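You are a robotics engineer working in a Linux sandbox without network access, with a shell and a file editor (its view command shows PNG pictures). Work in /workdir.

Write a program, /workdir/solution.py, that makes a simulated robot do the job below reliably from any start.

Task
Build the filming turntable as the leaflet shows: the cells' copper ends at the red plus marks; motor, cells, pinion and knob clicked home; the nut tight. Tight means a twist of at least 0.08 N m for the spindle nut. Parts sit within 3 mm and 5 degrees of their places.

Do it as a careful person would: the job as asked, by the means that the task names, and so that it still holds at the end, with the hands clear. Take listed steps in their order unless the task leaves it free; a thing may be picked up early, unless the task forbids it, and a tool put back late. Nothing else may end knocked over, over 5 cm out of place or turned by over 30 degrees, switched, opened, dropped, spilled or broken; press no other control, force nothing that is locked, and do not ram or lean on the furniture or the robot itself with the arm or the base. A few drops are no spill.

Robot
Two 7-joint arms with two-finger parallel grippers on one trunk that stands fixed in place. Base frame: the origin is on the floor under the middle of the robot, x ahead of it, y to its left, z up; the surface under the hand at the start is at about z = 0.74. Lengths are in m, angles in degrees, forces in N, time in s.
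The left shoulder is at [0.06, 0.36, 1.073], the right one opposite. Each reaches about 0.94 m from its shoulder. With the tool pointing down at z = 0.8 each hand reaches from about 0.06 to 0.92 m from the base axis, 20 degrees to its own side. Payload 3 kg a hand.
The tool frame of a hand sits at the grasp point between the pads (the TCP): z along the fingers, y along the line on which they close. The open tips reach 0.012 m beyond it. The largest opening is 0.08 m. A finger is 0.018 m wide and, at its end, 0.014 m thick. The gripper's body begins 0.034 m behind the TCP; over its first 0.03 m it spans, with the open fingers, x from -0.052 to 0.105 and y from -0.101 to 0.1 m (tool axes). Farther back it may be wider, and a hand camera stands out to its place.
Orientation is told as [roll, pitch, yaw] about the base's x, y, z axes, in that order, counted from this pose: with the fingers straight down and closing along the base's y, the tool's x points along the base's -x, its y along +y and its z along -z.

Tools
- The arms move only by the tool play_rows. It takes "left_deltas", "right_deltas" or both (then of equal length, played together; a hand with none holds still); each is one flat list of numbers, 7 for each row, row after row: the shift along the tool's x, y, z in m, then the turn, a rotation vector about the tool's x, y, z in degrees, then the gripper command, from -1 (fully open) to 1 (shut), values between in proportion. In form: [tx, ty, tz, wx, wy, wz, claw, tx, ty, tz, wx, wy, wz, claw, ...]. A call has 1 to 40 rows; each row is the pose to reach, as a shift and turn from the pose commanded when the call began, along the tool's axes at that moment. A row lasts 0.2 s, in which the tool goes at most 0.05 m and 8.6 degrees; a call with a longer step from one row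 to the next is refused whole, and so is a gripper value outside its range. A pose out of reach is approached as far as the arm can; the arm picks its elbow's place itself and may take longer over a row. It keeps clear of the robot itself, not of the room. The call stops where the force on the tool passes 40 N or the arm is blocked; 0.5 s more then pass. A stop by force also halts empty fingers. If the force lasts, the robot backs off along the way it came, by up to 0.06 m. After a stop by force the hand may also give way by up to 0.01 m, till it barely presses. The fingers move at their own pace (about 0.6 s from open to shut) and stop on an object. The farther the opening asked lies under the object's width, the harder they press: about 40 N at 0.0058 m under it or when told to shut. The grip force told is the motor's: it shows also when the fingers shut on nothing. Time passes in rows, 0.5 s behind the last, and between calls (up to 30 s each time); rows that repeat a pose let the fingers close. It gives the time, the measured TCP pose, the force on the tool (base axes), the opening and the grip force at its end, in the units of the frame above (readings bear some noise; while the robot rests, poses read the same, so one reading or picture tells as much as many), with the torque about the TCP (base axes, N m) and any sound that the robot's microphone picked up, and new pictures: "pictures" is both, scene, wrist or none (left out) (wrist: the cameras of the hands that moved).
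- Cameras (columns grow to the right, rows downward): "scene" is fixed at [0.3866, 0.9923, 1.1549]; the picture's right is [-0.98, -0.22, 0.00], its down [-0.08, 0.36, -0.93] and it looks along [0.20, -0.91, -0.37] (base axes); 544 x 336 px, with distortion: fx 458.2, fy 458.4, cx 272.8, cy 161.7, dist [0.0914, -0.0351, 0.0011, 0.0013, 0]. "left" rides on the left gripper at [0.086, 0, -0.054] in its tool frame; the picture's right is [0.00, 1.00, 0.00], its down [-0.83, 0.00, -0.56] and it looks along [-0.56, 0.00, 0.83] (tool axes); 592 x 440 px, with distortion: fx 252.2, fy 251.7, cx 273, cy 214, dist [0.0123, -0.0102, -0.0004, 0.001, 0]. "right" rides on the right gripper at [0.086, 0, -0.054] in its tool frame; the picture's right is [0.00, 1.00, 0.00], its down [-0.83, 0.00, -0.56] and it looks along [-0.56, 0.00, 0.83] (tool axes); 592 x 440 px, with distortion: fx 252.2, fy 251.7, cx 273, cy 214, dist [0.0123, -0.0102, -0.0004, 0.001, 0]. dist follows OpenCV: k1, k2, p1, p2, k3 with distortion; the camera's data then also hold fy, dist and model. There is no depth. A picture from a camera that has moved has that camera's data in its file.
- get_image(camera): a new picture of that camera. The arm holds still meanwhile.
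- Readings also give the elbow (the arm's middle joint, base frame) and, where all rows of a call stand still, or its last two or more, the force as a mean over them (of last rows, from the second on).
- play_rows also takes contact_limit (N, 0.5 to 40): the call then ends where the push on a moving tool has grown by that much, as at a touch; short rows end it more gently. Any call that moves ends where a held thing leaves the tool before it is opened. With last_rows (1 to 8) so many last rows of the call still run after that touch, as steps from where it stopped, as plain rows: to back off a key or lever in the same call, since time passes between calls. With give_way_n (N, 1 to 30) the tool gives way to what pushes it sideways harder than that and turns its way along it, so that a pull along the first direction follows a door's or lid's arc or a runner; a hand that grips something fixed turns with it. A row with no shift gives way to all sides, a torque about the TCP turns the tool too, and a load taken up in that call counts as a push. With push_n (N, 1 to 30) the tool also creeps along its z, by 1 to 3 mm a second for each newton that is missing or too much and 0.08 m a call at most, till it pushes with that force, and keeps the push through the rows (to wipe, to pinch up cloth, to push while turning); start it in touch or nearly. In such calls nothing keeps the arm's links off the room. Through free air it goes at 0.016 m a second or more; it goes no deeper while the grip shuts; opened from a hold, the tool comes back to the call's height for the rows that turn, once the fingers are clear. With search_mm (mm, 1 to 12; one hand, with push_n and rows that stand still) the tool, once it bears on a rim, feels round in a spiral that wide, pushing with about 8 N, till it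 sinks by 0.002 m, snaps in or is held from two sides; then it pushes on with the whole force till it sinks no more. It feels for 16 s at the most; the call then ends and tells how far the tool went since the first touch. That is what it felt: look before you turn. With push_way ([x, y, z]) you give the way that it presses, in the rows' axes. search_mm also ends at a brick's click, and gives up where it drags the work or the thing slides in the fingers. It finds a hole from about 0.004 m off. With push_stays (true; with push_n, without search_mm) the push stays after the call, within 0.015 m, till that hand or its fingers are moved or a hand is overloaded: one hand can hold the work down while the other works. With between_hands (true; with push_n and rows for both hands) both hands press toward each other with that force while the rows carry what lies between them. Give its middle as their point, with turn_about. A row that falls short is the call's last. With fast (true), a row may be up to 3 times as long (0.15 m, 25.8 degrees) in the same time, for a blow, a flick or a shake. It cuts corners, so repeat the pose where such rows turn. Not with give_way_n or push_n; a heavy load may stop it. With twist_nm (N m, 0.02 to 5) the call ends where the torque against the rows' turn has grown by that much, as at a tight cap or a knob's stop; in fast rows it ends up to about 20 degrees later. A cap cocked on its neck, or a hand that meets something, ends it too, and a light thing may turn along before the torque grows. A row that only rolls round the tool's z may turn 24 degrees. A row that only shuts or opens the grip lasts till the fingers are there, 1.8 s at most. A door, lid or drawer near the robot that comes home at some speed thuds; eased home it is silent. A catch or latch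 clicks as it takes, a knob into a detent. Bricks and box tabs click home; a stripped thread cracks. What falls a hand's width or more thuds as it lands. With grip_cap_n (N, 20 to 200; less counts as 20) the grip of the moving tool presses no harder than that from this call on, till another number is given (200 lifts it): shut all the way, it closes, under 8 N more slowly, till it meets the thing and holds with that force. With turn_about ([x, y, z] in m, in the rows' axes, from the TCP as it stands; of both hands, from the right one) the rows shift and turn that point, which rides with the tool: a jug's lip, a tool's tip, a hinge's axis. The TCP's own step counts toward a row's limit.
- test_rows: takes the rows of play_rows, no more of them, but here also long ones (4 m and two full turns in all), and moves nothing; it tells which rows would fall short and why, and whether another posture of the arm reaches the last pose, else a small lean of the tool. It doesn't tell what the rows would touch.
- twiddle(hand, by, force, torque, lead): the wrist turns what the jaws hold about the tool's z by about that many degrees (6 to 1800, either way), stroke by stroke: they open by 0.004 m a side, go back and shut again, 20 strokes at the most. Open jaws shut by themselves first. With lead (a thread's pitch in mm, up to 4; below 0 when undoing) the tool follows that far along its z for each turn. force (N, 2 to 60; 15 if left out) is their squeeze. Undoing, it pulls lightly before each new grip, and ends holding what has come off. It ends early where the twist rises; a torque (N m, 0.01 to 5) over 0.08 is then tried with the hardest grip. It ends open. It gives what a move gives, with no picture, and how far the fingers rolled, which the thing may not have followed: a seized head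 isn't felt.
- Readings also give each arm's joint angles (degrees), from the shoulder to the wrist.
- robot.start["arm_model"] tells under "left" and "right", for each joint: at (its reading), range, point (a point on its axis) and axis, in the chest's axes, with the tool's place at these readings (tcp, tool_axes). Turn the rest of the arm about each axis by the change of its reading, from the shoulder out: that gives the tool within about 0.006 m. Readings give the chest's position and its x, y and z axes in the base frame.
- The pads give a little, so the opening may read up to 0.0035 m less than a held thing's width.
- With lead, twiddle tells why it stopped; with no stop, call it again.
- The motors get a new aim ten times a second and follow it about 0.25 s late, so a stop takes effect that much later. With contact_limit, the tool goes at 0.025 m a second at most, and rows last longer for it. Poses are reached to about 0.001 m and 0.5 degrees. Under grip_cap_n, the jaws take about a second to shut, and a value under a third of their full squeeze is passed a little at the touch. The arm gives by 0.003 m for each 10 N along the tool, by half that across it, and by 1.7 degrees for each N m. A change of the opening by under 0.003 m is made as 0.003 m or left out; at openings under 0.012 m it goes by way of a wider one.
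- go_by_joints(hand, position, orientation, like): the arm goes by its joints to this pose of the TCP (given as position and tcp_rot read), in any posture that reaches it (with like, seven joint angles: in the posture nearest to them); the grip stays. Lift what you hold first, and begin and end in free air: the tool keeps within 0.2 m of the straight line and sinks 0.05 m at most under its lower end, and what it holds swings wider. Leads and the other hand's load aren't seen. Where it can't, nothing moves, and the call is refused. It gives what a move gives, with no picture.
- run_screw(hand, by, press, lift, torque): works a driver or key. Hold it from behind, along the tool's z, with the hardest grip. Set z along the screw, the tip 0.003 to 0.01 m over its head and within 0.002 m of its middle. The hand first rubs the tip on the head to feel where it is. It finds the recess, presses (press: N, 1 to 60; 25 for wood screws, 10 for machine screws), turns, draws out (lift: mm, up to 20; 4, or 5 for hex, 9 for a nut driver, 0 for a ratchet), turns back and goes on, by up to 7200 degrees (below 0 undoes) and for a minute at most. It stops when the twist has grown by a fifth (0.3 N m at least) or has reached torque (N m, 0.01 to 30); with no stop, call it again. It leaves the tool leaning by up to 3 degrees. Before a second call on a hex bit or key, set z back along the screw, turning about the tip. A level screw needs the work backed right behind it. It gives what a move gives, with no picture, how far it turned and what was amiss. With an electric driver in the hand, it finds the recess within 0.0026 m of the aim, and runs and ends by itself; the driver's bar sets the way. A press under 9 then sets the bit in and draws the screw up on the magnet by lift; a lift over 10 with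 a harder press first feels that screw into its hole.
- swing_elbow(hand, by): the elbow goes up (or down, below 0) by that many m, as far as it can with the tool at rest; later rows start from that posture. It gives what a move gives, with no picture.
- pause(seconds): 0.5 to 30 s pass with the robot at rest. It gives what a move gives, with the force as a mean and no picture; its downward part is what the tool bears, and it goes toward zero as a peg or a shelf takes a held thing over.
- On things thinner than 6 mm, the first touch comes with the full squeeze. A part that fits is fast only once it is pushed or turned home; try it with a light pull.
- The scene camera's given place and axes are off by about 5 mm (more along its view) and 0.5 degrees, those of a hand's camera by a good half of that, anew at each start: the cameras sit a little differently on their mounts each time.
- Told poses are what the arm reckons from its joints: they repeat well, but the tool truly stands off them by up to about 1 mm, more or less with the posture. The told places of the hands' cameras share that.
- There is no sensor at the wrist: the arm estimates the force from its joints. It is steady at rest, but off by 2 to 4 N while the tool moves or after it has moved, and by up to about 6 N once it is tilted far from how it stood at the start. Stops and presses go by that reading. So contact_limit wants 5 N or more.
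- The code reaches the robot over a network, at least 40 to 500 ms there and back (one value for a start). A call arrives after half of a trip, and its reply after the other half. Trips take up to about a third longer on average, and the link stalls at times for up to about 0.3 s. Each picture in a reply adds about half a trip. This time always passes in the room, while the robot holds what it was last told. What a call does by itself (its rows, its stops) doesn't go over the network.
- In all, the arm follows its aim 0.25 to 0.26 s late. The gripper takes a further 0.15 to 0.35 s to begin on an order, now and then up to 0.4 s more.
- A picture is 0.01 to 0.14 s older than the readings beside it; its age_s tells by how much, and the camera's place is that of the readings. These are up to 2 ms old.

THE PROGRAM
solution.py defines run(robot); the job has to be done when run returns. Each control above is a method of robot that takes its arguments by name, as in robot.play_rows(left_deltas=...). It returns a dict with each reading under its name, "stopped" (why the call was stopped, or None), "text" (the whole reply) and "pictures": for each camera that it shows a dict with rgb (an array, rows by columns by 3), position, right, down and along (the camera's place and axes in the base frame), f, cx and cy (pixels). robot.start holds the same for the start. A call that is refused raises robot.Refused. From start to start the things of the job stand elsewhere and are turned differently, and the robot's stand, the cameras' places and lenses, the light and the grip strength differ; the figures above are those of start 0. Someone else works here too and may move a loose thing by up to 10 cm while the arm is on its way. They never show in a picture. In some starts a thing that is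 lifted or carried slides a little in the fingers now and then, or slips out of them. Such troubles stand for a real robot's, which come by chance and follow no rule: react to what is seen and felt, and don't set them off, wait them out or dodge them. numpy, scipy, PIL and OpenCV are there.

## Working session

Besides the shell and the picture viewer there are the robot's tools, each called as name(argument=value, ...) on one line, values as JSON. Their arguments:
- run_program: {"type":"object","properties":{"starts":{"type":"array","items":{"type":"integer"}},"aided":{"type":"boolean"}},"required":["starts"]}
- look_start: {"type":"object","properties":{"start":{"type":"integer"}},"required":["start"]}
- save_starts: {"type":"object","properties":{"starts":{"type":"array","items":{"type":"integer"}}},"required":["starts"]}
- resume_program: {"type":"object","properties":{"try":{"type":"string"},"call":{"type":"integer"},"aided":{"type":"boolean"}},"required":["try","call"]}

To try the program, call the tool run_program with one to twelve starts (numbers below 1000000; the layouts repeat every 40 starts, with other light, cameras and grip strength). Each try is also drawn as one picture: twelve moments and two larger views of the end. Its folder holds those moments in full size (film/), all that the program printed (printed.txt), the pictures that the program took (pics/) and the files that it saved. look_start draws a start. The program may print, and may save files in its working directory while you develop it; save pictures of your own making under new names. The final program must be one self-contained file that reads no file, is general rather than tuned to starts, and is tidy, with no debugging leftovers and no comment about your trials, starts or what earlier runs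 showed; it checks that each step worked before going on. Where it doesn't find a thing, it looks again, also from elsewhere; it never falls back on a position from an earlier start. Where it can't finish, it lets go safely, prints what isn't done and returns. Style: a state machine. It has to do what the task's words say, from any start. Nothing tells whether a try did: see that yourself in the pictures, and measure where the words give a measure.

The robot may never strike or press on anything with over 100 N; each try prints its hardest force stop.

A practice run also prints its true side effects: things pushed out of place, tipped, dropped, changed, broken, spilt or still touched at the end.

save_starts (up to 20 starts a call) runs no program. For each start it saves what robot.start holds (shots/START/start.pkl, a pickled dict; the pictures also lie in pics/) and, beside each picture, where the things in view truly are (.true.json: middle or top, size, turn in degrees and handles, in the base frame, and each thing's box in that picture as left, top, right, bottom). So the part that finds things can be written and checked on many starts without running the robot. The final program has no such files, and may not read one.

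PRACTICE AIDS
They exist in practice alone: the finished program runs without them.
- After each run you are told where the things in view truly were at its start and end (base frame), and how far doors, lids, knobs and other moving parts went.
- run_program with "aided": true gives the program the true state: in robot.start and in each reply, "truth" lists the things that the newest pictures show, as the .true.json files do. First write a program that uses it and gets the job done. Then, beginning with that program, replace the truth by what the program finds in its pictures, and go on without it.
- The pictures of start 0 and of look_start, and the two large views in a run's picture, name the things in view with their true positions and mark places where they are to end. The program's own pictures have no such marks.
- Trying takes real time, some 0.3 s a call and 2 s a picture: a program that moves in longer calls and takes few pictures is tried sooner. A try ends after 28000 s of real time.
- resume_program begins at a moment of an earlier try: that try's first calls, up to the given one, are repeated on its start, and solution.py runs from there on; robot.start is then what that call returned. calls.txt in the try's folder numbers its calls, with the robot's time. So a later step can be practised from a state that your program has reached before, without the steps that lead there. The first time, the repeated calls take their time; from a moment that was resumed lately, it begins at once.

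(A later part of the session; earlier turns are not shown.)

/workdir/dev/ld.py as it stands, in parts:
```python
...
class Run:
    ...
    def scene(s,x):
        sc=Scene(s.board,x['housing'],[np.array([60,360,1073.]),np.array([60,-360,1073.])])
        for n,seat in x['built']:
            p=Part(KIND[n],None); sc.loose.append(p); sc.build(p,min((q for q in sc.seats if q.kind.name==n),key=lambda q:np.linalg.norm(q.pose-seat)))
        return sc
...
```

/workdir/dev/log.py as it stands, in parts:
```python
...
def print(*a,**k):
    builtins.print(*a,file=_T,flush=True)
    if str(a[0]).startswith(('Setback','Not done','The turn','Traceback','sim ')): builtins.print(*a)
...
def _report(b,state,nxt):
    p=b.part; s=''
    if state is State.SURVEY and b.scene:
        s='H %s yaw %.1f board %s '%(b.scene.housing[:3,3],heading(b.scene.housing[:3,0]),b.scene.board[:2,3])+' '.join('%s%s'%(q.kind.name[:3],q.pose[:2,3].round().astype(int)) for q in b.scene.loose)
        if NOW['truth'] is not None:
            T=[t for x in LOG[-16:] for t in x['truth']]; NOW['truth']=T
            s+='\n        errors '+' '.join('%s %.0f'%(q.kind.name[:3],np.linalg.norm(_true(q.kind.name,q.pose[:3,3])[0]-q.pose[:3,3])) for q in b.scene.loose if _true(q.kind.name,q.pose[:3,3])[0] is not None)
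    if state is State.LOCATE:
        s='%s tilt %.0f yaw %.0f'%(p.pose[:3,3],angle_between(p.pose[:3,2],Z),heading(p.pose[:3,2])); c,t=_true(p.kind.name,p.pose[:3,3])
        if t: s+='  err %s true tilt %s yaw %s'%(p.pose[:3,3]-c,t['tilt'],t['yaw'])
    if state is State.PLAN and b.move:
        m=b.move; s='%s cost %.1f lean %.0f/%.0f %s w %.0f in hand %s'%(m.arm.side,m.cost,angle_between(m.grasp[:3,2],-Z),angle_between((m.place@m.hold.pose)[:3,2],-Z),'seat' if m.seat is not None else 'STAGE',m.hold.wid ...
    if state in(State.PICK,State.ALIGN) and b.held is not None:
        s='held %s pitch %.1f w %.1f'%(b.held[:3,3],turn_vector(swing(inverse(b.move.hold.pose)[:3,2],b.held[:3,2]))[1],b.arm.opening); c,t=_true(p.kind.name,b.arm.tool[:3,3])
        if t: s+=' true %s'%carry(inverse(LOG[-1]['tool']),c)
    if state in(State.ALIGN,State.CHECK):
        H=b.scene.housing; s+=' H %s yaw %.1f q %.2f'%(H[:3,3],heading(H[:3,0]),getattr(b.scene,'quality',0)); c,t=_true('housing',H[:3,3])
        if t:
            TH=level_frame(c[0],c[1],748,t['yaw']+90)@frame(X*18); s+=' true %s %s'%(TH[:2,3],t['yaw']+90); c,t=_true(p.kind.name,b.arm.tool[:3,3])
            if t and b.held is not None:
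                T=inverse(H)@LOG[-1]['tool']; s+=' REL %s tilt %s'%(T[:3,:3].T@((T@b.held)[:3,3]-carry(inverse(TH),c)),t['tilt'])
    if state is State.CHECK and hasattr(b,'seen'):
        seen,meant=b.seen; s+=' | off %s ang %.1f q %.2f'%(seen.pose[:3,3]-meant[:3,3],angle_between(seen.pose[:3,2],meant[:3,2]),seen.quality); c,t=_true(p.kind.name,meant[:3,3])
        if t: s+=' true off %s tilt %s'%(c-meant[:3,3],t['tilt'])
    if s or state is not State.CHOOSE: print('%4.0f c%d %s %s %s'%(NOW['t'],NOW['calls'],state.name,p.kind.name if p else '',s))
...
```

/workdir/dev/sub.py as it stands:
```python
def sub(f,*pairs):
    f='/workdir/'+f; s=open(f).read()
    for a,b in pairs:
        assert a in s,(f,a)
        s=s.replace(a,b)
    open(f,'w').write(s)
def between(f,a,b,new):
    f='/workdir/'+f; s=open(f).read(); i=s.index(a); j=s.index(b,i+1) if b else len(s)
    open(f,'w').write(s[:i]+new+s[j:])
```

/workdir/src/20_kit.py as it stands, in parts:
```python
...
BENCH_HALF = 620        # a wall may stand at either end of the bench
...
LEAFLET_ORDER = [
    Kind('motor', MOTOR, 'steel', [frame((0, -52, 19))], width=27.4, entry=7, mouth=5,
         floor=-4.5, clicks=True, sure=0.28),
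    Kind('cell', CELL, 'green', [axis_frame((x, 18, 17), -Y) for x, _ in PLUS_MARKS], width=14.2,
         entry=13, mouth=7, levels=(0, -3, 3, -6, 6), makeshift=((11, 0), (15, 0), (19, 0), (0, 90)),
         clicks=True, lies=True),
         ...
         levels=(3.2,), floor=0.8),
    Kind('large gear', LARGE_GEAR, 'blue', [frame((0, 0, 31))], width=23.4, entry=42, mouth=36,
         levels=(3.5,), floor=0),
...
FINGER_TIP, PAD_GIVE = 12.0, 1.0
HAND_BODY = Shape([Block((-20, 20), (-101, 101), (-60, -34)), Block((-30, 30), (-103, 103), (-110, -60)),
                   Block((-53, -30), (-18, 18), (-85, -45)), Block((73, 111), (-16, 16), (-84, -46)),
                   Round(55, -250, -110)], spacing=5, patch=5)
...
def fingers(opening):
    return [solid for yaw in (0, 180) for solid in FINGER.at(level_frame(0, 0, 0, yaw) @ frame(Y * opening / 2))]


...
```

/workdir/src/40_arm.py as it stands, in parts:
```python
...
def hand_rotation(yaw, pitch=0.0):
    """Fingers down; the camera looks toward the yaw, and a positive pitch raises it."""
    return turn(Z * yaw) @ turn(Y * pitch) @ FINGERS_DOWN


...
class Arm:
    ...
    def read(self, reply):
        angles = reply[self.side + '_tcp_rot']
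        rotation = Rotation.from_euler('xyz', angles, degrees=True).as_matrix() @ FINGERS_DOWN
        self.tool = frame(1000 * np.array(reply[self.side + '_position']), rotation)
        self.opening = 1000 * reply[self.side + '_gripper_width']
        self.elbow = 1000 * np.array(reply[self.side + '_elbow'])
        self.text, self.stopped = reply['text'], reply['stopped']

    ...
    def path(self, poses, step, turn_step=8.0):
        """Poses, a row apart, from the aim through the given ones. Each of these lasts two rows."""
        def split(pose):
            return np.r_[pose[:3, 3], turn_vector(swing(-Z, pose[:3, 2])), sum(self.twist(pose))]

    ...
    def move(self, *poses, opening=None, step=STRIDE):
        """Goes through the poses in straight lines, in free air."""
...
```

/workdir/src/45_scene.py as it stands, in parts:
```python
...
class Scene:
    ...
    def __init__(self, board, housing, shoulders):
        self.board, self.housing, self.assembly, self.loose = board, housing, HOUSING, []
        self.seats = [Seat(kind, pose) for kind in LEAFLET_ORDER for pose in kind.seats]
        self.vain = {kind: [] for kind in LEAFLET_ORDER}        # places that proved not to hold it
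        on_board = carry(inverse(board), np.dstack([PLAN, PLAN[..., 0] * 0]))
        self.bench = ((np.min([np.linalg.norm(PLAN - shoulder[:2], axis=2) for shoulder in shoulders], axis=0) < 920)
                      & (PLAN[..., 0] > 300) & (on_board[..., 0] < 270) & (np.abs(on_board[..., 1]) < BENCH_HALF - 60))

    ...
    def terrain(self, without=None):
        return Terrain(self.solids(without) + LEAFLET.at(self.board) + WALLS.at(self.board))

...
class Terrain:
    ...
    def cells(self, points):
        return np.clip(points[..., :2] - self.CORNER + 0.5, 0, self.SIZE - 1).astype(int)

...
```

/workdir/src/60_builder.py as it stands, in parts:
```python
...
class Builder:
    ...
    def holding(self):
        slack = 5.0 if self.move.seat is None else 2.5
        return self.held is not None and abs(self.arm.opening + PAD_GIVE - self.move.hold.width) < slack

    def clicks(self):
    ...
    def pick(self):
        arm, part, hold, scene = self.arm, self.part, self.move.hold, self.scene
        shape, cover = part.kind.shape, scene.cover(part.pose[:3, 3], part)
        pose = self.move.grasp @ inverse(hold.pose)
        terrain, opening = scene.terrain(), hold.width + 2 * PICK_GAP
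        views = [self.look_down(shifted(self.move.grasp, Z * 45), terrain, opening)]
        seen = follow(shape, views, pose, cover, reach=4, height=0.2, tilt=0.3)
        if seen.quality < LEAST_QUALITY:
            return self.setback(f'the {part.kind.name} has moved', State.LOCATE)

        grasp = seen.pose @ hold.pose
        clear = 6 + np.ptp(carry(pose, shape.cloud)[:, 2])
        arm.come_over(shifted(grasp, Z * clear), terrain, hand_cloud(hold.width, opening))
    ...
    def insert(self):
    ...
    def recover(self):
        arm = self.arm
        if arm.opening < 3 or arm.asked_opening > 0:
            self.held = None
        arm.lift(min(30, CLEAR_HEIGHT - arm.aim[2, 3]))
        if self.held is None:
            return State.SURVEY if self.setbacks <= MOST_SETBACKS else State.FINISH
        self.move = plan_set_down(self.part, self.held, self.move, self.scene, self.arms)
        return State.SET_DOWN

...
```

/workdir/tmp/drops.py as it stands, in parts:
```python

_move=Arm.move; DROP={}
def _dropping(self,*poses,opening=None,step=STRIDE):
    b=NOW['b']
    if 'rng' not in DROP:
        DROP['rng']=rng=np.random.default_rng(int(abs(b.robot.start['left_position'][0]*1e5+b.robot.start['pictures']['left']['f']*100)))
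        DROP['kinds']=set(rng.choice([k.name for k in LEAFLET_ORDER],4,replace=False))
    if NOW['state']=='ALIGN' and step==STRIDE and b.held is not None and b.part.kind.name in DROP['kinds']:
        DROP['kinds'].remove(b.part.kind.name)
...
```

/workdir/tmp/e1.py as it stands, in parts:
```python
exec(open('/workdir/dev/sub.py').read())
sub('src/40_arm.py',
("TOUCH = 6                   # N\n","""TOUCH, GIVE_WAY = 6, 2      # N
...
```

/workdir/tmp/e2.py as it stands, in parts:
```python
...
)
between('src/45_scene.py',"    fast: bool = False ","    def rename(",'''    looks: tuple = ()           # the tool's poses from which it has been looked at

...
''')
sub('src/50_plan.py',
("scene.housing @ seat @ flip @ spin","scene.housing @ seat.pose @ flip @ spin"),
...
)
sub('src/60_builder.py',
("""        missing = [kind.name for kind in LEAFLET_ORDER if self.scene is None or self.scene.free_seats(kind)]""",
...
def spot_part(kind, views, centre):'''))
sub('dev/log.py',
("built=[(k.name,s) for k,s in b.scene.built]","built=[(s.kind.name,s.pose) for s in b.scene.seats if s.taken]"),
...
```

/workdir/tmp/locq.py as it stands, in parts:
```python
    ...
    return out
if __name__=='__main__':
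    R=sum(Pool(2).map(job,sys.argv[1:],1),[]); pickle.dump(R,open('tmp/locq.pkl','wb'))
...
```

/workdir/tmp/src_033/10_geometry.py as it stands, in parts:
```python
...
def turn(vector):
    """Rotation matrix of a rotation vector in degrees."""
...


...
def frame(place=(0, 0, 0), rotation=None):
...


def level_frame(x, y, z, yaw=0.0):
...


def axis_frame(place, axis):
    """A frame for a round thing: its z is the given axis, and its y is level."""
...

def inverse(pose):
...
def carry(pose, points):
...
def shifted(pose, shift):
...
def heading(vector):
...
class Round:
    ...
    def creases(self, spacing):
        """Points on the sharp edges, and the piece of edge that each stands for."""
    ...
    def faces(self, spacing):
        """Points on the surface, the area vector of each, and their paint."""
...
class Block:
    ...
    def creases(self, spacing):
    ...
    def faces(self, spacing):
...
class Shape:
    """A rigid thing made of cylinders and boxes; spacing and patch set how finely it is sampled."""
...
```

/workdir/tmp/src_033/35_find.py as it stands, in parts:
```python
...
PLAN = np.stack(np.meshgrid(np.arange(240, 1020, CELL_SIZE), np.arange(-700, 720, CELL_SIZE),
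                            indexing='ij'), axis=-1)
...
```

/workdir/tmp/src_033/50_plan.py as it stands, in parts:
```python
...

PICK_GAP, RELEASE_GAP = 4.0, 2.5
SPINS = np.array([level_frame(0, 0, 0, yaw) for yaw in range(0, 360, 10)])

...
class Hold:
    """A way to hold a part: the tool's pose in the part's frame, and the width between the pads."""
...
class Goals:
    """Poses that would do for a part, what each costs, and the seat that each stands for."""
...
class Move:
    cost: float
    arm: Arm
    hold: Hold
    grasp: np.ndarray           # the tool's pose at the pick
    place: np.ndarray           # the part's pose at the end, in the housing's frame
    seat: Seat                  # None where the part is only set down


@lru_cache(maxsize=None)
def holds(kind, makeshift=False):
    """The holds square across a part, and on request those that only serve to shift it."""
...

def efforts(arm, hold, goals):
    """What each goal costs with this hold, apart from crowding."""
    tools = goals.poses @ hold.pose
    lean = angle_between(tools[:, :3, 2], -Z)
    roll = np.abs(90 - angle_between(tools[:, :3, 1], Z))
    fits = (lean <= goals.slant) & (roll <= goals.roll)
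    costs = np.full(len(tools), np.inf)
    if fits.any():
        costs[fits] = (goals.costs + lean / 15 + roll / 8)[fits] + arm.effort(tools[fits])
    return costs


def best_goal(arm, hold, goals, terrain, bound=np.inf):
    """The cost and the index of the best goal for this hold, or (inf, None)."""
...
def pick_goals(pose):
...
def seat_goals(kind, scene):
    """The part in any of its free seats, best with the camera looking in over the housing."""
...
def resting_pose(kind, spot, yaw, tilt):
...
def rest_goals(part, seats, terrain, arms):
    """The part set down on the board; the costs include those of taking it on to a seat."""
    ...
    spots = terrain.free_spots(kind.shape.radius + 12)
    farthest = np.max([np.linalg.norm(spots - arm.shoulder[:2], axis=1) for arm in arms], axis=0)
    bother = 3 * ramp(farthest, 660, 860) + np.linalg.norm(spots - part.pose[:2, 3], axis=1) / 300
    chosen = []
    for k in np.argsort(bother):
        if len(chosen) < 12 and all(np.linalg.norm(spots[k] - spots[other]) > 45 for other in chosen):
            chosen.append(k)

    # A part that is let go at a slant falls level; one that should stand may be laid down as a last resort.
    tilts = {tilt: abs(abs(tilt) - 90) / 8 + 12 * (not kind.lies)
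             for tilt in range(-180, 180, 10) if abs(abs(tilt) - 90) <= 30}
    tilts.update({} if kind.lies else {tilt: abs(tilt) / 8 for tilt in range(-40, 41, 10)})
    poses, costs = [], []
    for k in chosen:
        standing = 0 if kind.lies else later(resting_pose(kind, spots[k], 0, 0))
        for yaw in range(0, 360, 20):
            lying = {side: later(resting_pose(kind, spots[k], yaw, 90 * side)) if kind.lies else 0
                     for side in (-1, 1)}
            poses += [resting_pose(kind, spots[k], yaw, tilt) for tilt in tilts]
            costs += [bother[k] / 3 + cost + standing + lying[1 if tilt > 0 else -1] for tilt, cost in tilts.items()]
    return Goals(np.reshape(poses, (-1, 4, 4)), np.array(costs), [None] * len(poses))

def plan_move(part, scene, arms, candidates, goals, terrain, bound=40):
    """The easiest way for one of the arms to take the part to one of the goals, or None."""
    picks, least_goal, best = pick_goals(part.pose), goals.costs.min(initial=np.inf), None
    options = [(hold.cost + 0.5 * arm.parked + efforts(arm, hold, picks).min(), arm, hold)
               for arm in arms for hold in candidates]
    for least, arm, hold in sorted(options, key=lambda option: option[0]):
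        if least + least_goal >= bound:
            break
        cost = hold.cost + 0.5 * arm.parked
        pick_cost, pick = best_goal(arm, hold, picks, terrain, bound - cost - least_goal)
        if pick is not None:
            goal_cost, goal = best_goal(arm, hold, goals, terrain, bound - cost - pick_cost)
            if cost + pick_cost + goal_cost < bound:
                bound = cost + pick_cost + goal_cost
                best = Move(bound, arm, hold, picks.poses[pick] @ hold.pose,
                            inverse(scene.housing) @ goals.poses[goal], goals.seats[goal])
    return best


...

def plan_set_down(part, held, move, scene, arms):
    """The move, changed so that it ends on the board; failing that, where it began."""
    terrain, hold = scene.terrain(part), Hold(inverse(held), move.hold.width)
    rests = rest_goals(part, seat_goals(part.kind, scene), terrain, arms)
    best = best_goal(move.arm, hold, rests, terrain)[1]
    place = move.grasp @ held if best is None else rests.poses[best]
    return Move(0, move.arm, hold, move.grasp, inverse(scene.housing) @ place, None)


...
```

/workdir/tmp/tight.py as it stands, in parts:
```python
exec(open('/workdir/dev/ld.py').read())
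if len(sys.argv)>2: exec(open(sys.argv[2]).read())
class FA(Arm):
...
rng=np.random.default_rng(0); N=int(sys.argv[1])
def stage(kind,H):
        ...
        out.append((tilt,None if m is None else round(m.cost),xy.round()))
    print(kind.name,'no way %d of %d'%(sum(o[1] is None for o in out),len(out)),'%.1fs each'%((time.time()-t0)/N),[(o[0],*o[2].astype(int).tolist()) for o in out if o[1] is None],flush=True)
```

```bash
cd /workdir && cat > tmp/tight2.py <<'E'
exec(open('/workdir/tmp/tight.py').read().split('res={}')[0].replace("if len(sys.argv)>2: exec(open(sys.argv[2]).read())",""))
def sample_poses(kind,N):
    for n in range(N):
        H=level_frame(rng.choice([625,675,725]),rng.uniform(-100,100),748); sc=stage(kind,H); T=sc.terrain()
        tilt=90 if kind.lies else rng.choice([0,180] if kind.name.endswith('gear') else [0,90,180])
        for _ in range(3000):
            xy=rng.uniform(-86,86,2)
            if np.linalg.norm(xy)>80: continue
            P=shifted(resting_pose(kind,H[:2,3]+xy,rng.uniform(0,360),tilt),Z*6)
            pts=carry(P,kind.shape.cloud); c=T.cells(pts)
            if (pts[:,2]-T.heights[c[:,0],c[:,1]]).min()>-0.5: break
        else: continue
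        if kind.reversible and P[2,2]<-0.5: P=axis_frame(P[:3,3],Z)
        yield sc,T,P,tilt,xy
def brute(kind,T,P,gap,heights,beyond,pitches,rolls):
    cloud=carry(P,kind.shape.cloud); c=P[:3,3]
    for yaw,pitch,roll in itertools.product(range(0,180,10),pitches,rolls):
        R=hand_rotation(yaw,pitch)@turn(X*roll); L=(cloud-c)@R
        for side in (0,-3,3,-6,6,-9,9,-14,14,-19,19):
            inx=L[np.abs(L[:,0]-side)<9]
            if len(inx)<20: continue
            for tip in np.arange(inx[:,2].min()+3,inx[:,2].max(),1.5):
                S=inx[inx[:,2]<tip]; lo,hi=S[:,1].min(),S[:,1].max()
                deep=S[S[:,2]<tip-beyond]
                if not len(deep): continue
                # widest points must be near the full local width
                near=inx[inx[:,2]<tip+2]; wide=L[(np.abs(L[:,0]-side)<11)&(L[:,2]<tip+2)]
                if np.ptp(wide[:,1])-(hi-lo)>1.5: continue
                tool=frame(c+R@(side,(lo+hi)/2,tip-12),R); w=round(hi-lo)
                pts=carry(tool,fc(w,gap)); k=T.cells(pts)
                if (pts[:,2]-heights[k[:,0],k[:,1]]).min()>0.3: return yaw,pitch,roll,side,round(tip,1),w
                break
@lru_cache(None)
def fc(w,gap):
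    s=Shape(fingers(w+2*gap),2,2.5); return np.vstack([s.creases[0], s.faces[0][s.faces[1][:, 2] > 0],HAND_BODY.creases[0][::3]])
if __name__=='__main__':
  for kind in [k for k in LEAFLET_ORDER[:7] if k.name!='large gear']:
    S=list(sample_poses(kind,N)); t0=time.time()
    for name,gap,m,pit,rol in (('gap2 m1',2,1,(0,-20,20),(0,)),('gap1.5 m0',1.5,0,(0,-20,20),(0,)),('gap1.5 m0 lean',1.5,0,(0,-20,20,-40,40),(0,-15,15))):
        out=[brute(kind,T,P,gap,T.widened[...,0] if m else T.heights,0,pit,rol) for sc,T,P,tilt,xy in S]
        print(kind.name,name,'no way %d of %d'%(sum(o is None for o in out),len(out)),'%.0fs'%(time.time()-t0),[(int(s[3]),*s[4].astype(int).tolist()) for s,o in zip(S,out) if o is None],flush=True)
E
timeout 560 python3 tmp/tight2.py 16
```

```text
motor gap2 m1 no way 0 of 16 0s []
motor gap1.5 m0 no way 0 of 16 0s []
motor gap1.5 m0 lean no way 0 of 16 1s []
cell gap2 m1 no way 3 of 16 1s [(90, 68, -6), (90, 65, 8), (90, 63, 3)]
cell gap1.5 m0 no way 3 of 16 1s [(90, 68, -6), (90, 65, 8), (90, 63, 3)]
cell gap1.5 m0 lean no way 2 of 16 4s [(90, 68, -6), (90, 65, 8)]
pinion gap2 m1 no way 1 of 16 0s [(0, -21, 65)]
pinion gap1.5 m0 no way 1 of 16 0s [(0, -21, 65)]
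pinion gap1.5 m0 lean no way 1 of 16 1s [(0, -21, 65)]
small gear gap2 m1 no way 5 of 16 0s [(180, 31, -59), (0, -28, 58), (180, -26, 57), (0, 70, 13), (0, -29, 59)]
small gear gap1.5 m0 no way 3 of 16 1s [(180, 31, -59), (0, -28, 58), (180, -26, 57)]
small gear gap1.5 m0 lean no way 1 of 16 1s [(180, 31, -59)]
roller gap2 m1 no way 9 of 16 1s [(90, -38, 54), (90, 74, -13), (90, -38, 58), (90, -30, -29), (90, -34, -33), (90, -39, -33), (90, 36, -66), (90, 21, 68), (90, -37, 59)]
roller gap1.5 m0 no way 3 of 16 1s [(90, 74, -13), (90, -30, -29), (90, -39, -33)]
roller gap1.5 m0 lean no way 1 of 16 3s [(90, 74, -13)]
knob gap2 m1 no way 7 of 16 1s [(90, 41, -51), (180, -72, -5), (0, -23, 70), (90, 34, 61), (180, 20, 69), (0, -71, -11), (0, 73, -1)]
knob gap1.5 m0 no way 5 of 16 2s [(90, 41, -51), (180, -72, -5), (0, -23, 70), (180, 20, 69), (0, -71, -11)]
knob gap1.5 m0 lean no way 5 of 16 6s [(90, 41, -51), (180, -72, -5), (0, -23, 70), (180, 20, 69), (0, -71, -11)]
```

```bash
cd /workdir && cat > tmp/ed.py <<'E'
import sys; sys.path.insert(0,'/workdir/dev')
from sub import *
sub('src/50_plan.py',
('''PICK_GAP, RELEASE_GAP = 4.0, 2.5
''','''PICK_GAP, RELEASE_GAP, PINCH_GAP = 4.0, 2.5, 1.25       # between a pad and the part
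'''),
('''    seat: Seat                  # None where the part is only set down
''','''    seat: Seat                  # None where the part is only set down
    gap: float = PICK_GAP
'''),
('''def efforts(arm, hold, goals):''','''def pinches(part):
    """Holds by the top of a part as it lies. They are less sure than the others, but need less room."""
    for yaw, pitch, roll in itertools.product(range(0, 360, 10), (0, -20, 20), (0, -15, 15)):
        rotation = part.pose[:3, :3].T @ hand_rotation(heading(part.pose[:3, 2]) + yaw, pitch) @ turn(X * roll)
        x, y, z = (part.kind.shape.cloud @ rotation).T
        for side in (0, -3, 3, -6, 6, -9, 9, -15, 15, -20, 20):
            gripped, passed = np.abs(x - side) < 7, np.abs(x - side) < 10.5
            for depth in (4, 6, 8, 10) if gripped.any() else ():
                tip = z[gripped].min() + depth
                inner, outer = gripped & (z < tip), passed & (z < tip + 2)
                low, high = y[inner].min(), y[inner].max()
                askew = abs(x[inner & (y < low + 0.5)].mean() - x[inner & (y > high - 0.5)].mean())
                if high - low > max(np.ptp(y[outer]) - 0.8, 2.5 * askew, 3.5):
                    yield Hold(frame(rotation @ (side, (low + high) / 2, tip - FINGER_TIP), rotation),
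                               round(high - low), 8 + abs(side) / 5 + 12 / depth + 20 / (high - low))


def efforts(arm, hold, goals):'''),
('''    tilts.update({} if kind.lies else {tilt: abs(tilt) / 8 for tilt in range(-40, 41, 10)})
''','''    tilts.update({} if kind.lies else {180: 30, **{tilt: abs(tilt) / 8 for tilt in range(-40, 41, 10)}})
'''),
('''    # A part that is let go at a slant falls level; one that should stand may be laid down as a last resort.
''','''    # A part that is let go at a slant falls level. One that should stand may, failing that, lie or be upside down.
'''))
between('src/50_plan.py','def plan_move(','def plan_set_down(','''def plan_move(scene, arms, candidates, picks, goals, terrain, bound):
    """The easiest way for one of the arms to take a part from one of the picks to one of the goals, or None."""
    least_goal, best = goals.costs.min(initial=np.inf), None
    options = [(hold.cost + 0.5 * arm.parked + efforts(arm, hold, picks).min(), arm, hold)
               for hold in candidates for arm in arms]
    for least, arm, hold in sorted(options, key=lambda option: option[0]):
        if least + least_goal >= bound:
            break
        cost = hold.cost + 0.5 * arm.parked
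        pick_cost, pick = best_goal(arm, hold, picks, terrain, bound - cost - least_goal)
        if pick is not None:
            goal_cost, goal = best_goal(arm, hold, goals, terrain, bound - cost - pick_cost)
            if cost + pick_cost + goal_cost < bound:
                bound = cost + pick_cost + goal_cost
                best = Move(bound, arm, hold, picks.poses[pick] @ hold.pose,
                            inverse(scene.housing) @ goals.poses[goal], goals.seats[goal], picks.gap)
    return best


def plan_part(part, scene, arms, patience):
    """Takes the part to its seat, or first to a better place if that saves more than the patience."""
    terrain, picks, seats = scene.terrain(part), pick_goals(part.pose), seat_goals(part.kind, scene)
    best = plan_move(scene, arms, holds(part.kind), picks, seats, terrain, 40)
    if best and best.cost < 5 + patience:
        return best
    rests = rest_goals(part, seats, terrain, arms)
    bound = best.cost - patience if best else 80
    best = plan_move(scene, arms, holds(part.kind, True), picks, rests, terrain, bound) or best
    if best and best.cost < 16 + patience:
        return best
    as_it_lies = Goals(part.pose[None], np.zeros(1), [None], gap=PINCH_GAP)
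    return plan_move(scene, arms, pinches(part), as_it_lies, rests, terrain, best.cost - patience if best else 80) or best


''')
sub('src/60_builder.py',
('hold.width + 2 * PICK_GAP','hold.width + 2 * self.move.gap'),
('''        return self.held is not None and abs(self.arm.opening + PAD_GIVE - self.move.hold.width) < slack
''','''        return (self.held is not None and not self.arm.shut
                and abs(self.arm.opening + PAD_GIVE - self.move.hold.width) < slack)
'''),
('if arm.opening < 3 or arm.asked_opening > 0:','if arm.shut or arm.asked_opening > 0:'))
sub('src/40_arm.py',
('''        self.opening = 1000 * reply[self.side + '_gripper_width']
''','''        self.opening = 1000 * reply[self.side + '_gripper_width']
        self.shut = self.opening < 1.5
'''))
E
python3 tmp/ed.py; sed -i 's/\[(o\[0\],\*o\[2\]/[(int(o[0]),*o[2]/; s/,flush=True)/,"costs",[o[1] for o in out if o[1] is not None],flush=True)/' tmp/tight.py; timeout 560 python3 tmp/tight.py 12
```

```text
motor no way 0 of 12 2.8s each [] costs [28, 25, 24, 6, 7, 13, 36, 23, 15, 38, 25, 15]
cell no way 3 of 12 5.9s each [(90, 68, -7), (90, -50, 19), (90, 66, 9)] costs [23, 18, 10, 29, 20, 9, 15, 22, 12]
pinion no way 6 of 12 3.2s each [(90, 19, -70), (90, -65, 31), (180, -23, 71), (180, 32, 51), (90, 62, -5), (90, -41, 64)] costs [20, 29, 29, 9, 27, 22]
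small gear no way 1 of 12 3.4s each [(180, -22, 66)] costs [20, 7, 37, 27, 37, 4, 10, 37, 5, 6, 47]
large gear no way 0 of 2 0.8s each [] costs [38, 35]
roller no way 6 of 12 6.9s each [(90, 24, -70), (90, 69, 25), (90, -39, -24), (90, -62, -14), (90, 64, 28), (90, 62, -15)] costs [5, 9, 14, 16, 6, 27]
knob no way 7 of 12 3.9s each [(0, 33, -67), (0, 46, -52), (0, 45, -50), (90, 29, 56), (180, -64, -11), (90, 67, -9), (90, 28, 50)] costs [51, 32, 16, 23, 14]
```

```bash
cd /workdir && cat > tmp/ed.py <<'E'
import sys; sys.path.insert(0,'/workdir/dev')
from sub import *
sub('src/50_plan.py',
('''    return plan_move(scene, arms, pinches(part), as_it_lies, rests, terrain, best.cost - patience if best else 80) or best
''','''    bound = best.cost - patience if best else 80
    return plan_move(scene, arms, pinches(part), as_it_lies, rests, terrain, bound) or best
'''))
sub('src/45_scene.py',
('''        self.bench = ((np.min([np.linalg.norm(PLAN - shoulder[:2], axis=2) for shoulder in shoulders], axis=0) < 920)
                      & (PLAN[..., 0] > 300) & (on_board[..., 0] < 270) & (np.abs(on_board[..., 1]) < BENCH_HALF - 60))''',
'''        reach = np.min([np.linalg.norm(PLAN - shoulder[:2], axis=2) for shoulder in shoulders], axis=0)
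        self.bench = ((reach < 920) & (PLAN[..., 0] > 300)
                      & (on_board[..., 0] < 270) & (np.abs(on_board[..., 1]) < BENCH_HALF - 60))'''))
sub('dev/log.py',("'seat' if m.seat is not None else 'STAGE'","'seat' if m.seat is not None else 'PINCH' if m.gap<2 else 'STAGE'"))
E
python3 tmp/ed.py; awk 'length>120{print FILENAME": "FNR}' src/*.py; cat dev/plans.py | head -40; dev/build.sh dev/log.py tmp/drops.py
```

```text
exec(open('/workdir/dev/vis.py').read())
from layouts import layout
class Fake:
    def __init__(s,st): s.start=st
def scene_of(s):
    T=layout(s); H=[t for t in T if 'housing' in t['name']][0]['centre']; H=frame((H[0]*1000+18,H[1]*1000,748))
    sc=Scene(shifted(H,X*30),H)
    for t in T:
        for k in LEAFLET_ORDER:
            if t['name'].endswith(k.name):
                c=np.array(t['centre'])*1000
                if k.lies: ax=turn(Z*t['yaw'])@X
                else:
                    b=c-sc.board[:3,3]; out=-X if b[0]<-150 else Y*np.sign(b[1])
                    ax=turn(np.cross(Z,out)*t['tilt'])@Z
                sc.loose.append(Part(k,axis_frame(c,ax)))
    return sc
for s in map(int,sys.argv[1:]) if len(sys.argv)>1 else range(40):
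    st=pickle.load(open(f'/workdir/shots/{s}/start.pkl','rb')); arms=[Arm(Fake(st),x) for x in ('left','right')]
    sc=scene_of(s); row=[]; t0=time.time()
    for k in LEAFLET_ORDER:
        for part in [p for p in sc.loose if p.kind is k]:
            txt=''
            for n in range(4):
                p=plan_part(part,sc,arms,n)
                if p is None or p.seat is not None: break
                txt+='(%s%.0f/%.0f)'%(p.arm.side[0],p.cost,angle_between(p.grasp[:3,2],-Z))
                P=sc.housing@p.place; part.pose=resting_pose(k,P[:2,3],heading(P[:3,2]),90*k.lies)
            if txt or not p or p.cost>6.5: row.append(k.name[:3]+txt+(':%s%.1f/%.0f/%.0f'%(p.arm.side[0],p.cost,angle_between(p.grasp[:3,2],-Z),angle_between((p.place@p.hold.pose)[:3,2],-Z)) if p else ':FAIL'))
            if p:
                for a in arms: a.parked=a is not p.arm
            sc.build(part,p.seat if p and p.seat is not None else sc.free_seats(k)[0])
    print(s,' '.join(row),'%.0fs'%(time.time()-t0),flush=True)
```

run_program(starts=[76,83,86,93,102,103,104,105], aided=true)

```text
start 76: the program ran to its end; ended at 1252 s after 697 calls; force stops 0; side effects: none; picture: runs/034_start76/film.png
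truly, at the start (base frame, m): small gear middle [0.455, -0.171, 0.746], turned -39.0 degrees; large gear middle [0.63, -0.18, 0.762], turned -90.0 degrees; orange roller middle [0.638, 0.247, 0.756], turned -99.0 degrees; orange roller middle [0.762, -0.019, 0.756], turned -80.0 degrees; orange roller middle [0.741, 0.084, 0.756], turned 78.0 degrees; black platter middle [0.687, 0.429, 0.759], turned 11.0 degrees; display plinth middle [0.742, -0.161, 0.764], turned -152.0 degrees; gear motor middle [0.439, -0.076, 0.753], turned -138.0 degrees; green cell middle [0.415, 0.23, 0.747], turned -116.0 degrees; green cell middle [0.512, 0.258, 0.755], turned -109.0 degrees; brass pinion middle [0.62, -0.105, 0.759], turned -90.0 degrees; speed knob middle [0.558, -0.268, 0.756], turned -123.0 degrees; spindle nut middle [0.696, -0.255, 0.754], turned 125.0 degrees; turntable housing middle [0.607, 0.045, 0.78], turned -90.0 degrees; blue kit board middle [0.655, 0.045, 0.753], turned -90.0 degrees
truly, at the end (base frame, m): black platter middle [0.624, 0.044, 0.794], turned -25.0 degrees; display plinth middle [0.624, 0.043, 0.806], turned -28.0 degrees; speed knob middle [0.516, 0.045, 0.778], turned -125.0 degrees; spindle nut middle [0.624, 0.044, 0.809], turned 112.0 degrees
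Setback: the motor is not where it was
Setback: FORCED DROP large gear [ 35.5  59.9 115.2]
Setback: held thing left the tool
Setback: FORCED DROP knob [-37.3   0.1  88. ]
Setback: held thing left the tool
Setback: the knob is not where it was
Setback: the knob is not where it was
Setback: FORCED DROP platter [-50.7  -0.4 117.6]
Setback: held thing left the tool
Setback: FORCED DROP plinth [ 104.4 -135.    78.3]
Setback: held thing left the tool
The turntable is built.
sim 1252 s, cpu 100 s, rss 358 MB, elbow out [225, 254]

start 83: the program ran to its end; ended at 1200 s after 635 calls; force stops 0; side effects: none; picture: runs/034_start83/film.png
truly, at the start (base frame, m): small gear middle [0.595, -0.209, 0.754], turned 85.0 degrees; large gear middle [0.77, -0.28, 0.755], turned 29.0 degrees; orange roller middle [0.819, 0.042, 0.756], turned -61.0 degrees; orange roller middle [0.776, 0.248, 0.756], turned 160.0 degrees; orange roller middle [0.682, 0.199, 0.756], turned -28.0 degrees; black platter middle [0.794, 0.404, 0.761], turned -120.0 degrees; display plinth middle [0.829, -0.117, 0.764], turned -17.0 degrees; gear motor middle [0.433, -0.18, 0.753], turned -120.0 degrees; green cell middle [0.559, 0.281, 0.755], turned -4.0 degrees; green cell middle [0.645, 0.21, 0.759], turned -90.0 degrees; brass pinion middle [0.67, -0.105, 0.759], turned -90.0 degrees; speed knob middle [0.562, -0.274, 0.756], turned -5.0 degrees; spindle nut middle [0.673, -0.344, 0.754], turned -131.0 degrees; turntable housing middle [0.657, 0.045, 0.78], turned -90.0 degrees; blue kit board middle [0.705, 0.045, 0.753], turned -90.0 degrees
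truly, at the end (base frame, m): black platter middle [0.671, 0.047, 0.794], turned -157.0 degrees; display plinth middle [0.671, 0.047, 0.806], turned -7.0 degrees; speed knob middle [0.563, 0.046, 0.778], turned -51.0 degrees; spindle nut middle [0.671, 0.047, 0.809], turned -74.0 degrees
Setback: FORCED DROP small gear [ -14.9 -127.5   80.3]
Setback: held thing left the tool
Setback: FORCED DROP large gear [-63.3 -14.2 119.1]
Setback: held thing left the tool
Setback: FORCED DROP roller [-38.3 -51.1 100.9]
Setback: held thing left the tool
Setback: the knob is not where it was
Setback: FORCED DROP nut [ -40.8 -153.4   83.6]
Setback: held thing left the tool
The turntable is built.
sim 1200 s, cpu 98 s, rss 353 MB, elbow out [198, 306]

start 86: the program ran to its end; ended at 2237 s after 1011 calls; force stops 0; side effects: none; picture: runs/034_start86/film.png
truly, at the start (base frame, m): small gear middle [0.527, -0.209, 0.754], turned -84.0 degrees; large gear middle [0.661, -0.43, 0.755], turned -97.0 degrees; orange roller middle [0.795, 0.152, 0.756], turned 136.0 degrees; orange roller middle [0.786, -0.012, 0.756], turned -62.0 degrees; orange roller middle [0.767, -0.072, 0.756], turned 156.0 degrees; black platter middle [0.71, 0.3, 0.762], turned 92.0 degrees; display plinth middle [0.756, -0.258, 0.764], turned 127.0 degrees; gear motor middle [0.433, -0.172, 0.753], turned -9.0 degrees; green cell middle [0.524, 0.197, 0.755], turned 111.0 degrees; green cell middle [0.58, 0.18, 0.755], turned -127.0 degrees; brass pinion middle [0.62, -0.205, 0.759], turned -90.0 degrees; speed knob middle [0.569, -0.4, 0.756], turned 11.0 degrees; spindle nut middle [0.645, -0.358, 0.754], turned -176.0 degrees; turntable housing middle [0.607, -0.055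, 0.78], turned -90.0 degrees; blue kit board middle [0.655, -0.055, 0.753], turned -90.0 degrees; turntable leaflet middle [0.925, -0.055, 0.873], turned -90.0 degrees
truly, at the end (base frame, m): black platter middle [0.624, -0.056, 0.794], turned 10.0 degrees; display plinth middle [0.541, -0.179, 0.764], turned 25.0 degrees; speed knob middle [0.516, -0.054, 0.778], turned -180.0 degrees; spindle nut middle [0.624, -0.056, 0.809], turned -158.0 degrees
Setback: FORCED DROP pinion [ 23.8  14.1 123.2]
Setback: held thing left the tool
Setback: FORCED DROP large gear [ -22.8 -115.4   99.2]
Setback: held thing left the tool
Setback: the roller is not where it was
Setback: FORCED DROP knob [-37.7  -0.1  75.9]
Setback: held thing left the tool
Setback: the knob has moved
Setback: the knob is not where it was
Setback: the knob is not where it was
Setback: no way to take the knob
Setback: no way to take the knob
Setback: the knob is not where it was
Setback: the knob is not where it was
Setback: that is the nut
Setback: that is the nut
Setback: FORCED DROP plinth [ 54.5 -99.7  97.8]
Setback: held thing left the tool
Setback: the plinth did not go in
Setback: the plinth did not go in
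Setback: the plinth did not go in
Setback: the plinth did not go in
Setback: the plinth did not go in
Setback: the plinth did not go in
Setback: the plinth did not go in
Setback: the plinth did not go in
Setback: one more shift
Setback: the plinth did not go in
Setback: one more shift
Setback: the plinth did not go in
Setback: one more shift
Setback: the plinth did not go in
Not done: plinth
sim 2237 s, cpu 142 s, rss 370 MB, elbow out [244, 196]

start 93: the program ran to its end; ended at 823 s after 389 calls; force stops 1, the hardest at 40 N; side effects: none; picture: runs/034_start93/film.png
truly, at the start (base frame, m): small gear middle [0.481, -0.113, 0.751], turned 173.0 degrees; large gear middle [0.633, -0.258, 0.755], turned 21.0 degrees; orange roller middle [0.65, 0.26, 0.762], turned -90.0 degrees; orange roller middle [0.743, 0.162, 0.756], turned -122.0 degrees; orange roller middle [0.75, 0.08, 0.756], turned -112.0 degrees; black platter middle [0.715, 0.457, 0.761], turned -12.0 degrees; display plinth middle [0.765, -0.091, 0.764], turned 153.0 degrees; gear motor middle [0.416, -0.178, 0.753], turned -93.0 degrees; green cell middle [0.496, 0.226, 0.755], turned 60.0 degrees; green cell middle [0.595, 0.26, 0.759], turned -90.0 degrees; brass pinion middle [0.62, -0.055, 0.759], turned -90.0 degrees; speed knob middle [0.56, -0.176, 0.756], turned 176.0 degrees; spindle nut middle [0.729, -0.215, 0.754], turned -158.0 degrees; turntable housing middle [0.607, 0.095, 0.78], turned -90.0 degrees; blue kit board middle [0.655, 0.095, 0.753], turned -90.0 degrees
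truly, at the end (base frame, m): small gear middle [0.481, -0.113, 0.751], turned 173.0 degrees; large gear middle [0.634, -0.258, 0.755], turned 20.0 degrees; orange roller middle [0.651, 0.26, 0.762], turned -90.0 degrees; orange roller middle [0.744, 0.162, 0.756], turned -122.0 degrees; orange roller middle [0.751, 0.08, 0.756], turned -112.0 degrees; black platter middle [0.716, 0.457, 0.761], turned -12.0 degrees; display plinth middle [0.766, -0.091, 0.764], turned 153.0 degrees; gear motor middle [0.625, 0.037, 0.767], turned -27.0 degrees; green cell middle [0.585, 0.11, 0.765], turned -93.0 degrees; green cell middle [0.641, 0.074, 0.761], turned -175.0 degrees; brass pinion middle [0.621, -0.055, 0.759], turned -90.0 degrees; speed knob middle [0.561, -0.176, 0.756], turned 176.0 degrees; spindle nut middle [0.73, -0.215, 0.754], turned -159.0 degrees
Setback: FORCED DROP motor [-184.6 -251.6   38.9]
Setback: held thing left the tool
Setback: FORCED DROP cell [-45.4 -46.7 108.4]
Setback: held thing left the tool
Setback: no way to take the cell
Setback: no good grip on the cell
Setback: no way to take the cell
Setback: no way to take the cell
Setback: no way to take the cell
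Setback: no way to take the cell
Setback: no way to take the cell
Setback: no way to take the cell
Setback: no way to take the cell
Setback: no way to take the cell
Setback: no way to take the cell
Setback: no way to take the cell
Setback: no good grip on the cell
Setback: no good grip on the cell
Setback: no way to take the cell
Setback: no way to take the cell
Not done: cell, pinion, small gear, large gear, roller, knob, platter, nut, plinth
sim 823 s, cpu 217 s, rss 348 MB, elbow out [171, 331]

start 102: the program ran to its end; ended at 1842 s after 813 calls; force stops 0; side effects: none; picture: runs/034_start102/film.png
truly, at the start (base frame, m): small gear middle [0.504, -0.152, 0.746], turned 89.0 degrees; large gear middle [0.804, -0.319, 0.755], turned -137.0 degrees; orange roller middle [0.817, 0.005, 0.756], turned -65.0 degrees; orange roller middle [0.842, 0.198, 0.756], turned 156.0 degrees; orange roller middle [0.704, 0.137, 0.756], turned -24.0 degrees; black platter middle [0.72, 0.385, 0.758], turned -94.0 degrees; display plinth middle [0.83, -0.196, 0.764], turned -5.0 degrees; gear motor middle [0.58, -0.17, 0.761], turned 126.0 degrees; green cell middle [0.561, 0.247, 0.755], turned 72.0 degrees; green cell middle [0.606, 0.122, 0.755], turned -134.0 degrees; brass pinion middle [0.67, -0.155, 0.759], turned -90.0 degrees; speed knob middle [0.553, -0.289, 0.756], turned 180.0 degrees; spindle nut middle [0.729, -0.285, 0.754], turned -170.0 degrees; turntable housing middle [0.657, -0.005, 0.78], turned -90.0 degrees; blue kit board middle [0.705, -0.005, 0.753], turned -90.0 degrees
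truly, at the end (base frame, m): black platter middle [0.674, -0.004, 0.794], turned -133.0 degrees; display plinth middle [0.674, -0.004, 0.806], turned 10.0 degrees; speed knob middle [0.566, -0.005, 0.778], turned -107.0 degrees; spindle nut middle [0.674, -0.004, 0.809], turned 159.0 degrees
Setback: FORCED DROP motor [-15.6 -45.5  97.5]
Setback: held thing left the tool
Setback: FORCED DROP pinion [ 23.6  14.2 122.9]
Setback: held thing left the tool
Setback: the roller is not where it was
Setback: FORCED DROP knob [-38.7   0.2  86.6]
Setback: held thing left the tool
Setback: the knob is not where it was
Setback: the knob is not where it was
Setback: FORCED DROP platter [ 26.6  10.4 115.3]
Setback: held thing left the tool
The turntable is built.
sim 1842 s, cpu 135 s, rss 369 MB, elbow out [241, 227]

start 103: the program ran to its end; ended at 667 s after 371 calls; force stops 0; side effects: none; picture: runs/034_start103/film.png
truly, at the start (base frame, m): small gear middle [0.506, -0.215, 0.746], turned 163.0 degrees; large gear middle [0.776, -0.301, 0.755], turned -132.0 degrees; orange roller middle [0.681, 0.12, 0.756], turned -173.0 degrees; orange roller middle [0.804, -0.037, 0.756], turned 94.0 degrees; orange roller middle [0.825, 0.073, 0.756], turned 38.0 degrees; black platter middle [0.719, 0.372, 0.759], turned 41.0 degrees; display plinth middle [0.737, -0.149, 0.764], turned -12.0 degrees; gear motor middle [0.521, 0.055, 0.753], turned -3.0 degrees; green cell middle [0.503, 0.136, 0.747], turned -88.0 degrees; green cell middle [0.645, 0.16, 0.759], turned -90.0 degrees; brass pinion middle [0.67, -0.155, 0.759], turned -90.0 degrees; speed knob middle [0.641, -0.331, 0.756], turned 5.0 degrees; spindle nut middle [0.848,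 -0.261, 0.754], turned 133.0 degrees; turntable housing middle [0.657, -0.005, 0.78], turned -90.0 degrees; blue kit board middle [0.705, -0.005, 0.753], turned -90.0 degrees; turntable leaflet middle [0.975, -0.005, 0.873], turned -90.0 degrees
truly, at the end (base frame, m): small gear middle [0.506, -0.215, 0.746], turned 163.0 degrees; large gear middle [0.776, -0.301, 0.755], turned -132.0 degrees; orange roller middle [0.681, 0.12, 0.756], turned -173.0 degrees; orange roller middle [0.804, -0.037, 0.756], turned 94.0 degrees; orange roller middle [0.825, 0.073, 0.756], turned 38.0 degrees; black platter middle [0.719, 0.372, 0.759], turned 41.0 degrees; display plinth middle [0.737, -0.149, 0.764], turned -12.0 degrees; gear motor middle [0.673, -0.059, 0.767], turned -6.0 degrees; green cell middle [0.723, 0.008, 0.765], turned -94.0 degrees; green cell middle [0.633, 0.014, 0.765], turned -94.0 degrees; speed knob middle [0.641, -0.331, 0.756], turned 5.0 degrees; spindle nut middle [0.848, -0.261, 0.754], turned 133.0 degrees
Setback: FORCED DROP pinion [   5.6 -148.3   67.5]
Setback: held thing left the tool
Setback: the right hand did not get there: stopped in row 8 (right hand): the held thing left the tool; the commanded pose is now the measured one
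Setback: no way to take the pinion
Setback: no way to take the pinion
Setback: no way to take the pinion
Setback: no way to take the pinion
Setback: no way to take the pinion
Setback: no way to take the pinion
Setback: no way to take the pinion
Setback: no way to take the pinion
Setback: the pinion is not where it was
Setback: the pinion is not where it was
Setback: no way to take the pinion
Setback: no way to take the pinion
Setback: no way to take the pinion
Not done: pinion, small gear, large gear, roller, knob, platter, nut, plinth
sim 667 s, cpu 114 s, rss 360 MB, elbow out [276, 267]

start 104: the program ran to its end; ended at 1416 s after 725 calls; force stops 0; side effects: none; picture: runs/034_start104/film.png
truly, at the start (base frame, m): small gear middle [0.629, -0.148, 0.754], turned 41.0 degrees; large gear middle [0.744, -0.304, 0.755], turned -155.0 degrees; orange roller middle [0.703, 0.118, 0.756], turned 145.0 degrees; orange roller middle [0.832, 0.018, 0.756], turned -97.0 degrees; orange roller middle [0.85, 0.163, 0.756], turned 73.0 degrees; black platter middle [0.768, 0.35, 0.762], turned 99.0 degrees; display plinth middle [0.782, -0.2, 0.764], turned -118.0 degrees; gear motor middle [0.547, -0.255, 0.761], turned 75.0 degrees; green cell middle [0.479, 0.075, 0.747], turned -47.0 degrees; green cell middle [0.645, 0.16, 0.759], turned -90.0 degrees; brass pinion middle [0.67, -0.155, 0.759], turned -90.0 degrees; speed knob middle [0.564, -0.331, 0.756], turned -131.0 degrees; spindle nut middle [0.695, -0.4, 0.754], turned 105.0 degrees; turntable housing middle [0.657, -0.005, 0.78], turned -90.0 degrees; blue kit board middle [0.705, -0.005, 0.753], turned -90.0 degrees; turntable leaflet middle [0.983, 0.0, 0.873], turned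 -90.0 degrees
truly, at the end (base frame, m): black platter middle [0.674, -0.004, 0.794], turned 108.0 degrees; display plinth middle [0.674, -0.005, 0.806], turned -109.0 degrees; speed knob middle [0.566, -0.004, 0.778], turned -129.0 degrees; spindle nut middle [0.674, -0.004, 0.809], turned -50.0 degrees
Setback: FORCED DROP motor [ 23.8  14.1 114.5]
Setback: held thing left the tool
Setback: FORCED DROP pinion [34.6  9.  75.9]
Setback: held thing left the tool
Setback: the pinion has moved
Setback: the pinion has moved
Setback: the pinion has moved
Setback: FORCED DROP large gear [  73.3 -262.6   67.4]
Setback: held thing left the tool
Setback: the knob is not where it was
Setback: FORCED DROP nut [ 11.7  69.6 117.7]
Setback: held thing left the tool
Setback: the nut is not where it was
The turntable is built.
sim 1416 s, cpu 111 s, rss 358 MB, elbow out [231, 235]

start 105: the program ran to its end; ended at 1665 s after 757 calls; force stops 0; side effects: none; picture: runs/034_start105/film.png
truly, at the start (base frame, m): small gear middle [0.475, -0.083, 0.746], turned 13.0 degrees; large gear middle [0.698, -0.258, 0.755], turned -170.0 degrees; orange roller middle [0.781, 0.098, 0.756], turned -38.0 degrees; orange roller middle [0.794, 0.2, 0.756], turned -156.0 degrees; orange roller middle [0.771, 0.009, 0.756], turned 130.0 degrees; black platter middle [0.648, 0.399, 0.762], turned 31.0 degrees; display plinth middle [0.68, -0.13, 0.764], turned -111.0 degrees; gear motor middle [0.51, -0.179, 0.761], turned -9.0 degrees; green cell middle [0.477, 0.255, 0.747], turned -83.0 degrees; green cell middle [0.569, 0.165, 0.755], turned 22.0 degrees; brass pinion middle [0.62, -0.105, 0.759], turned -90.0 degrees; speed knob middle [0.52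, -0.334, 0.756], turned -11.0 degrees; spindle nut middle [0.693, -0.327, 0.754], turned 24.0 degrees; turntable housing middle [0.607, 0.045, 0.78], turned -90.0 degrees; blue kit board middle [0.655, 0.045, 0.753], turned -90.0 degrees
truly, at the end (base frame, m): small gear middle [0.534, -0.105, 0.754], turned 102.0 degrees; large gear middle [0.699, -0.257, 0.755], turned -170.0 degrees; orange roller middle [0.781, 0.099, 0.756], turned -38.0 degrees; orange roller middle [0.794, 0.201, 0.756], turned -156.0 degrees; orange roller middle [0.771, 0.01, 0.756], turned 130.0 degrees; black platter middle [0.648, 0.4, 0.762], turned 31.0 degrees; display plinth middle [0.681, -0.129, 0.764], turned -111.0 degrees; gear motor middle [0.622, -0.008, 0.767], turned -69.0 degrees; green cell middle [0.668, 0.062, 0.765], turned -90.0 degrees; green cell middle [0.579, 0.063, 0.765], turned -91.0 degrees; brass pinion middle [0.622, -0.008, 0.777], turned 22.0 degrees; speed knob middle [0.521, -0.333, 0.756], turned -11.0 degrees; spindle nut middle [0.694, -0.326, 0.754], turned 24.0 degrees
Setback: FORCED DROP pinion [ 34.2   8.5 115.6]
Setback: held thing left the tool
Setback: the pinion does not sit right
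Setback: FORCED DROP small gear [ 33.6  -6.5 113.4]
Setback: held thing left the tool
Setback: one more shift
Setback: one more shift
Setback: one more shift
Setback: one more shift
Setback: one more shift
Setback: one more shift
Setback: one more shift
Setback: the fingers did not get down beside the small gear
Setback: one more shift
Setback: one more shift
Setback: one more shift
Setback: one more shift
Setback: the fingers did not get down beside the small gear
Setback: one more shift
Not done: small gear, large gear, roller, knob, platter, nut, plinth
sim 1665 s, cpu 278 s, rss 359 MB, elbow out [224, 314]
```

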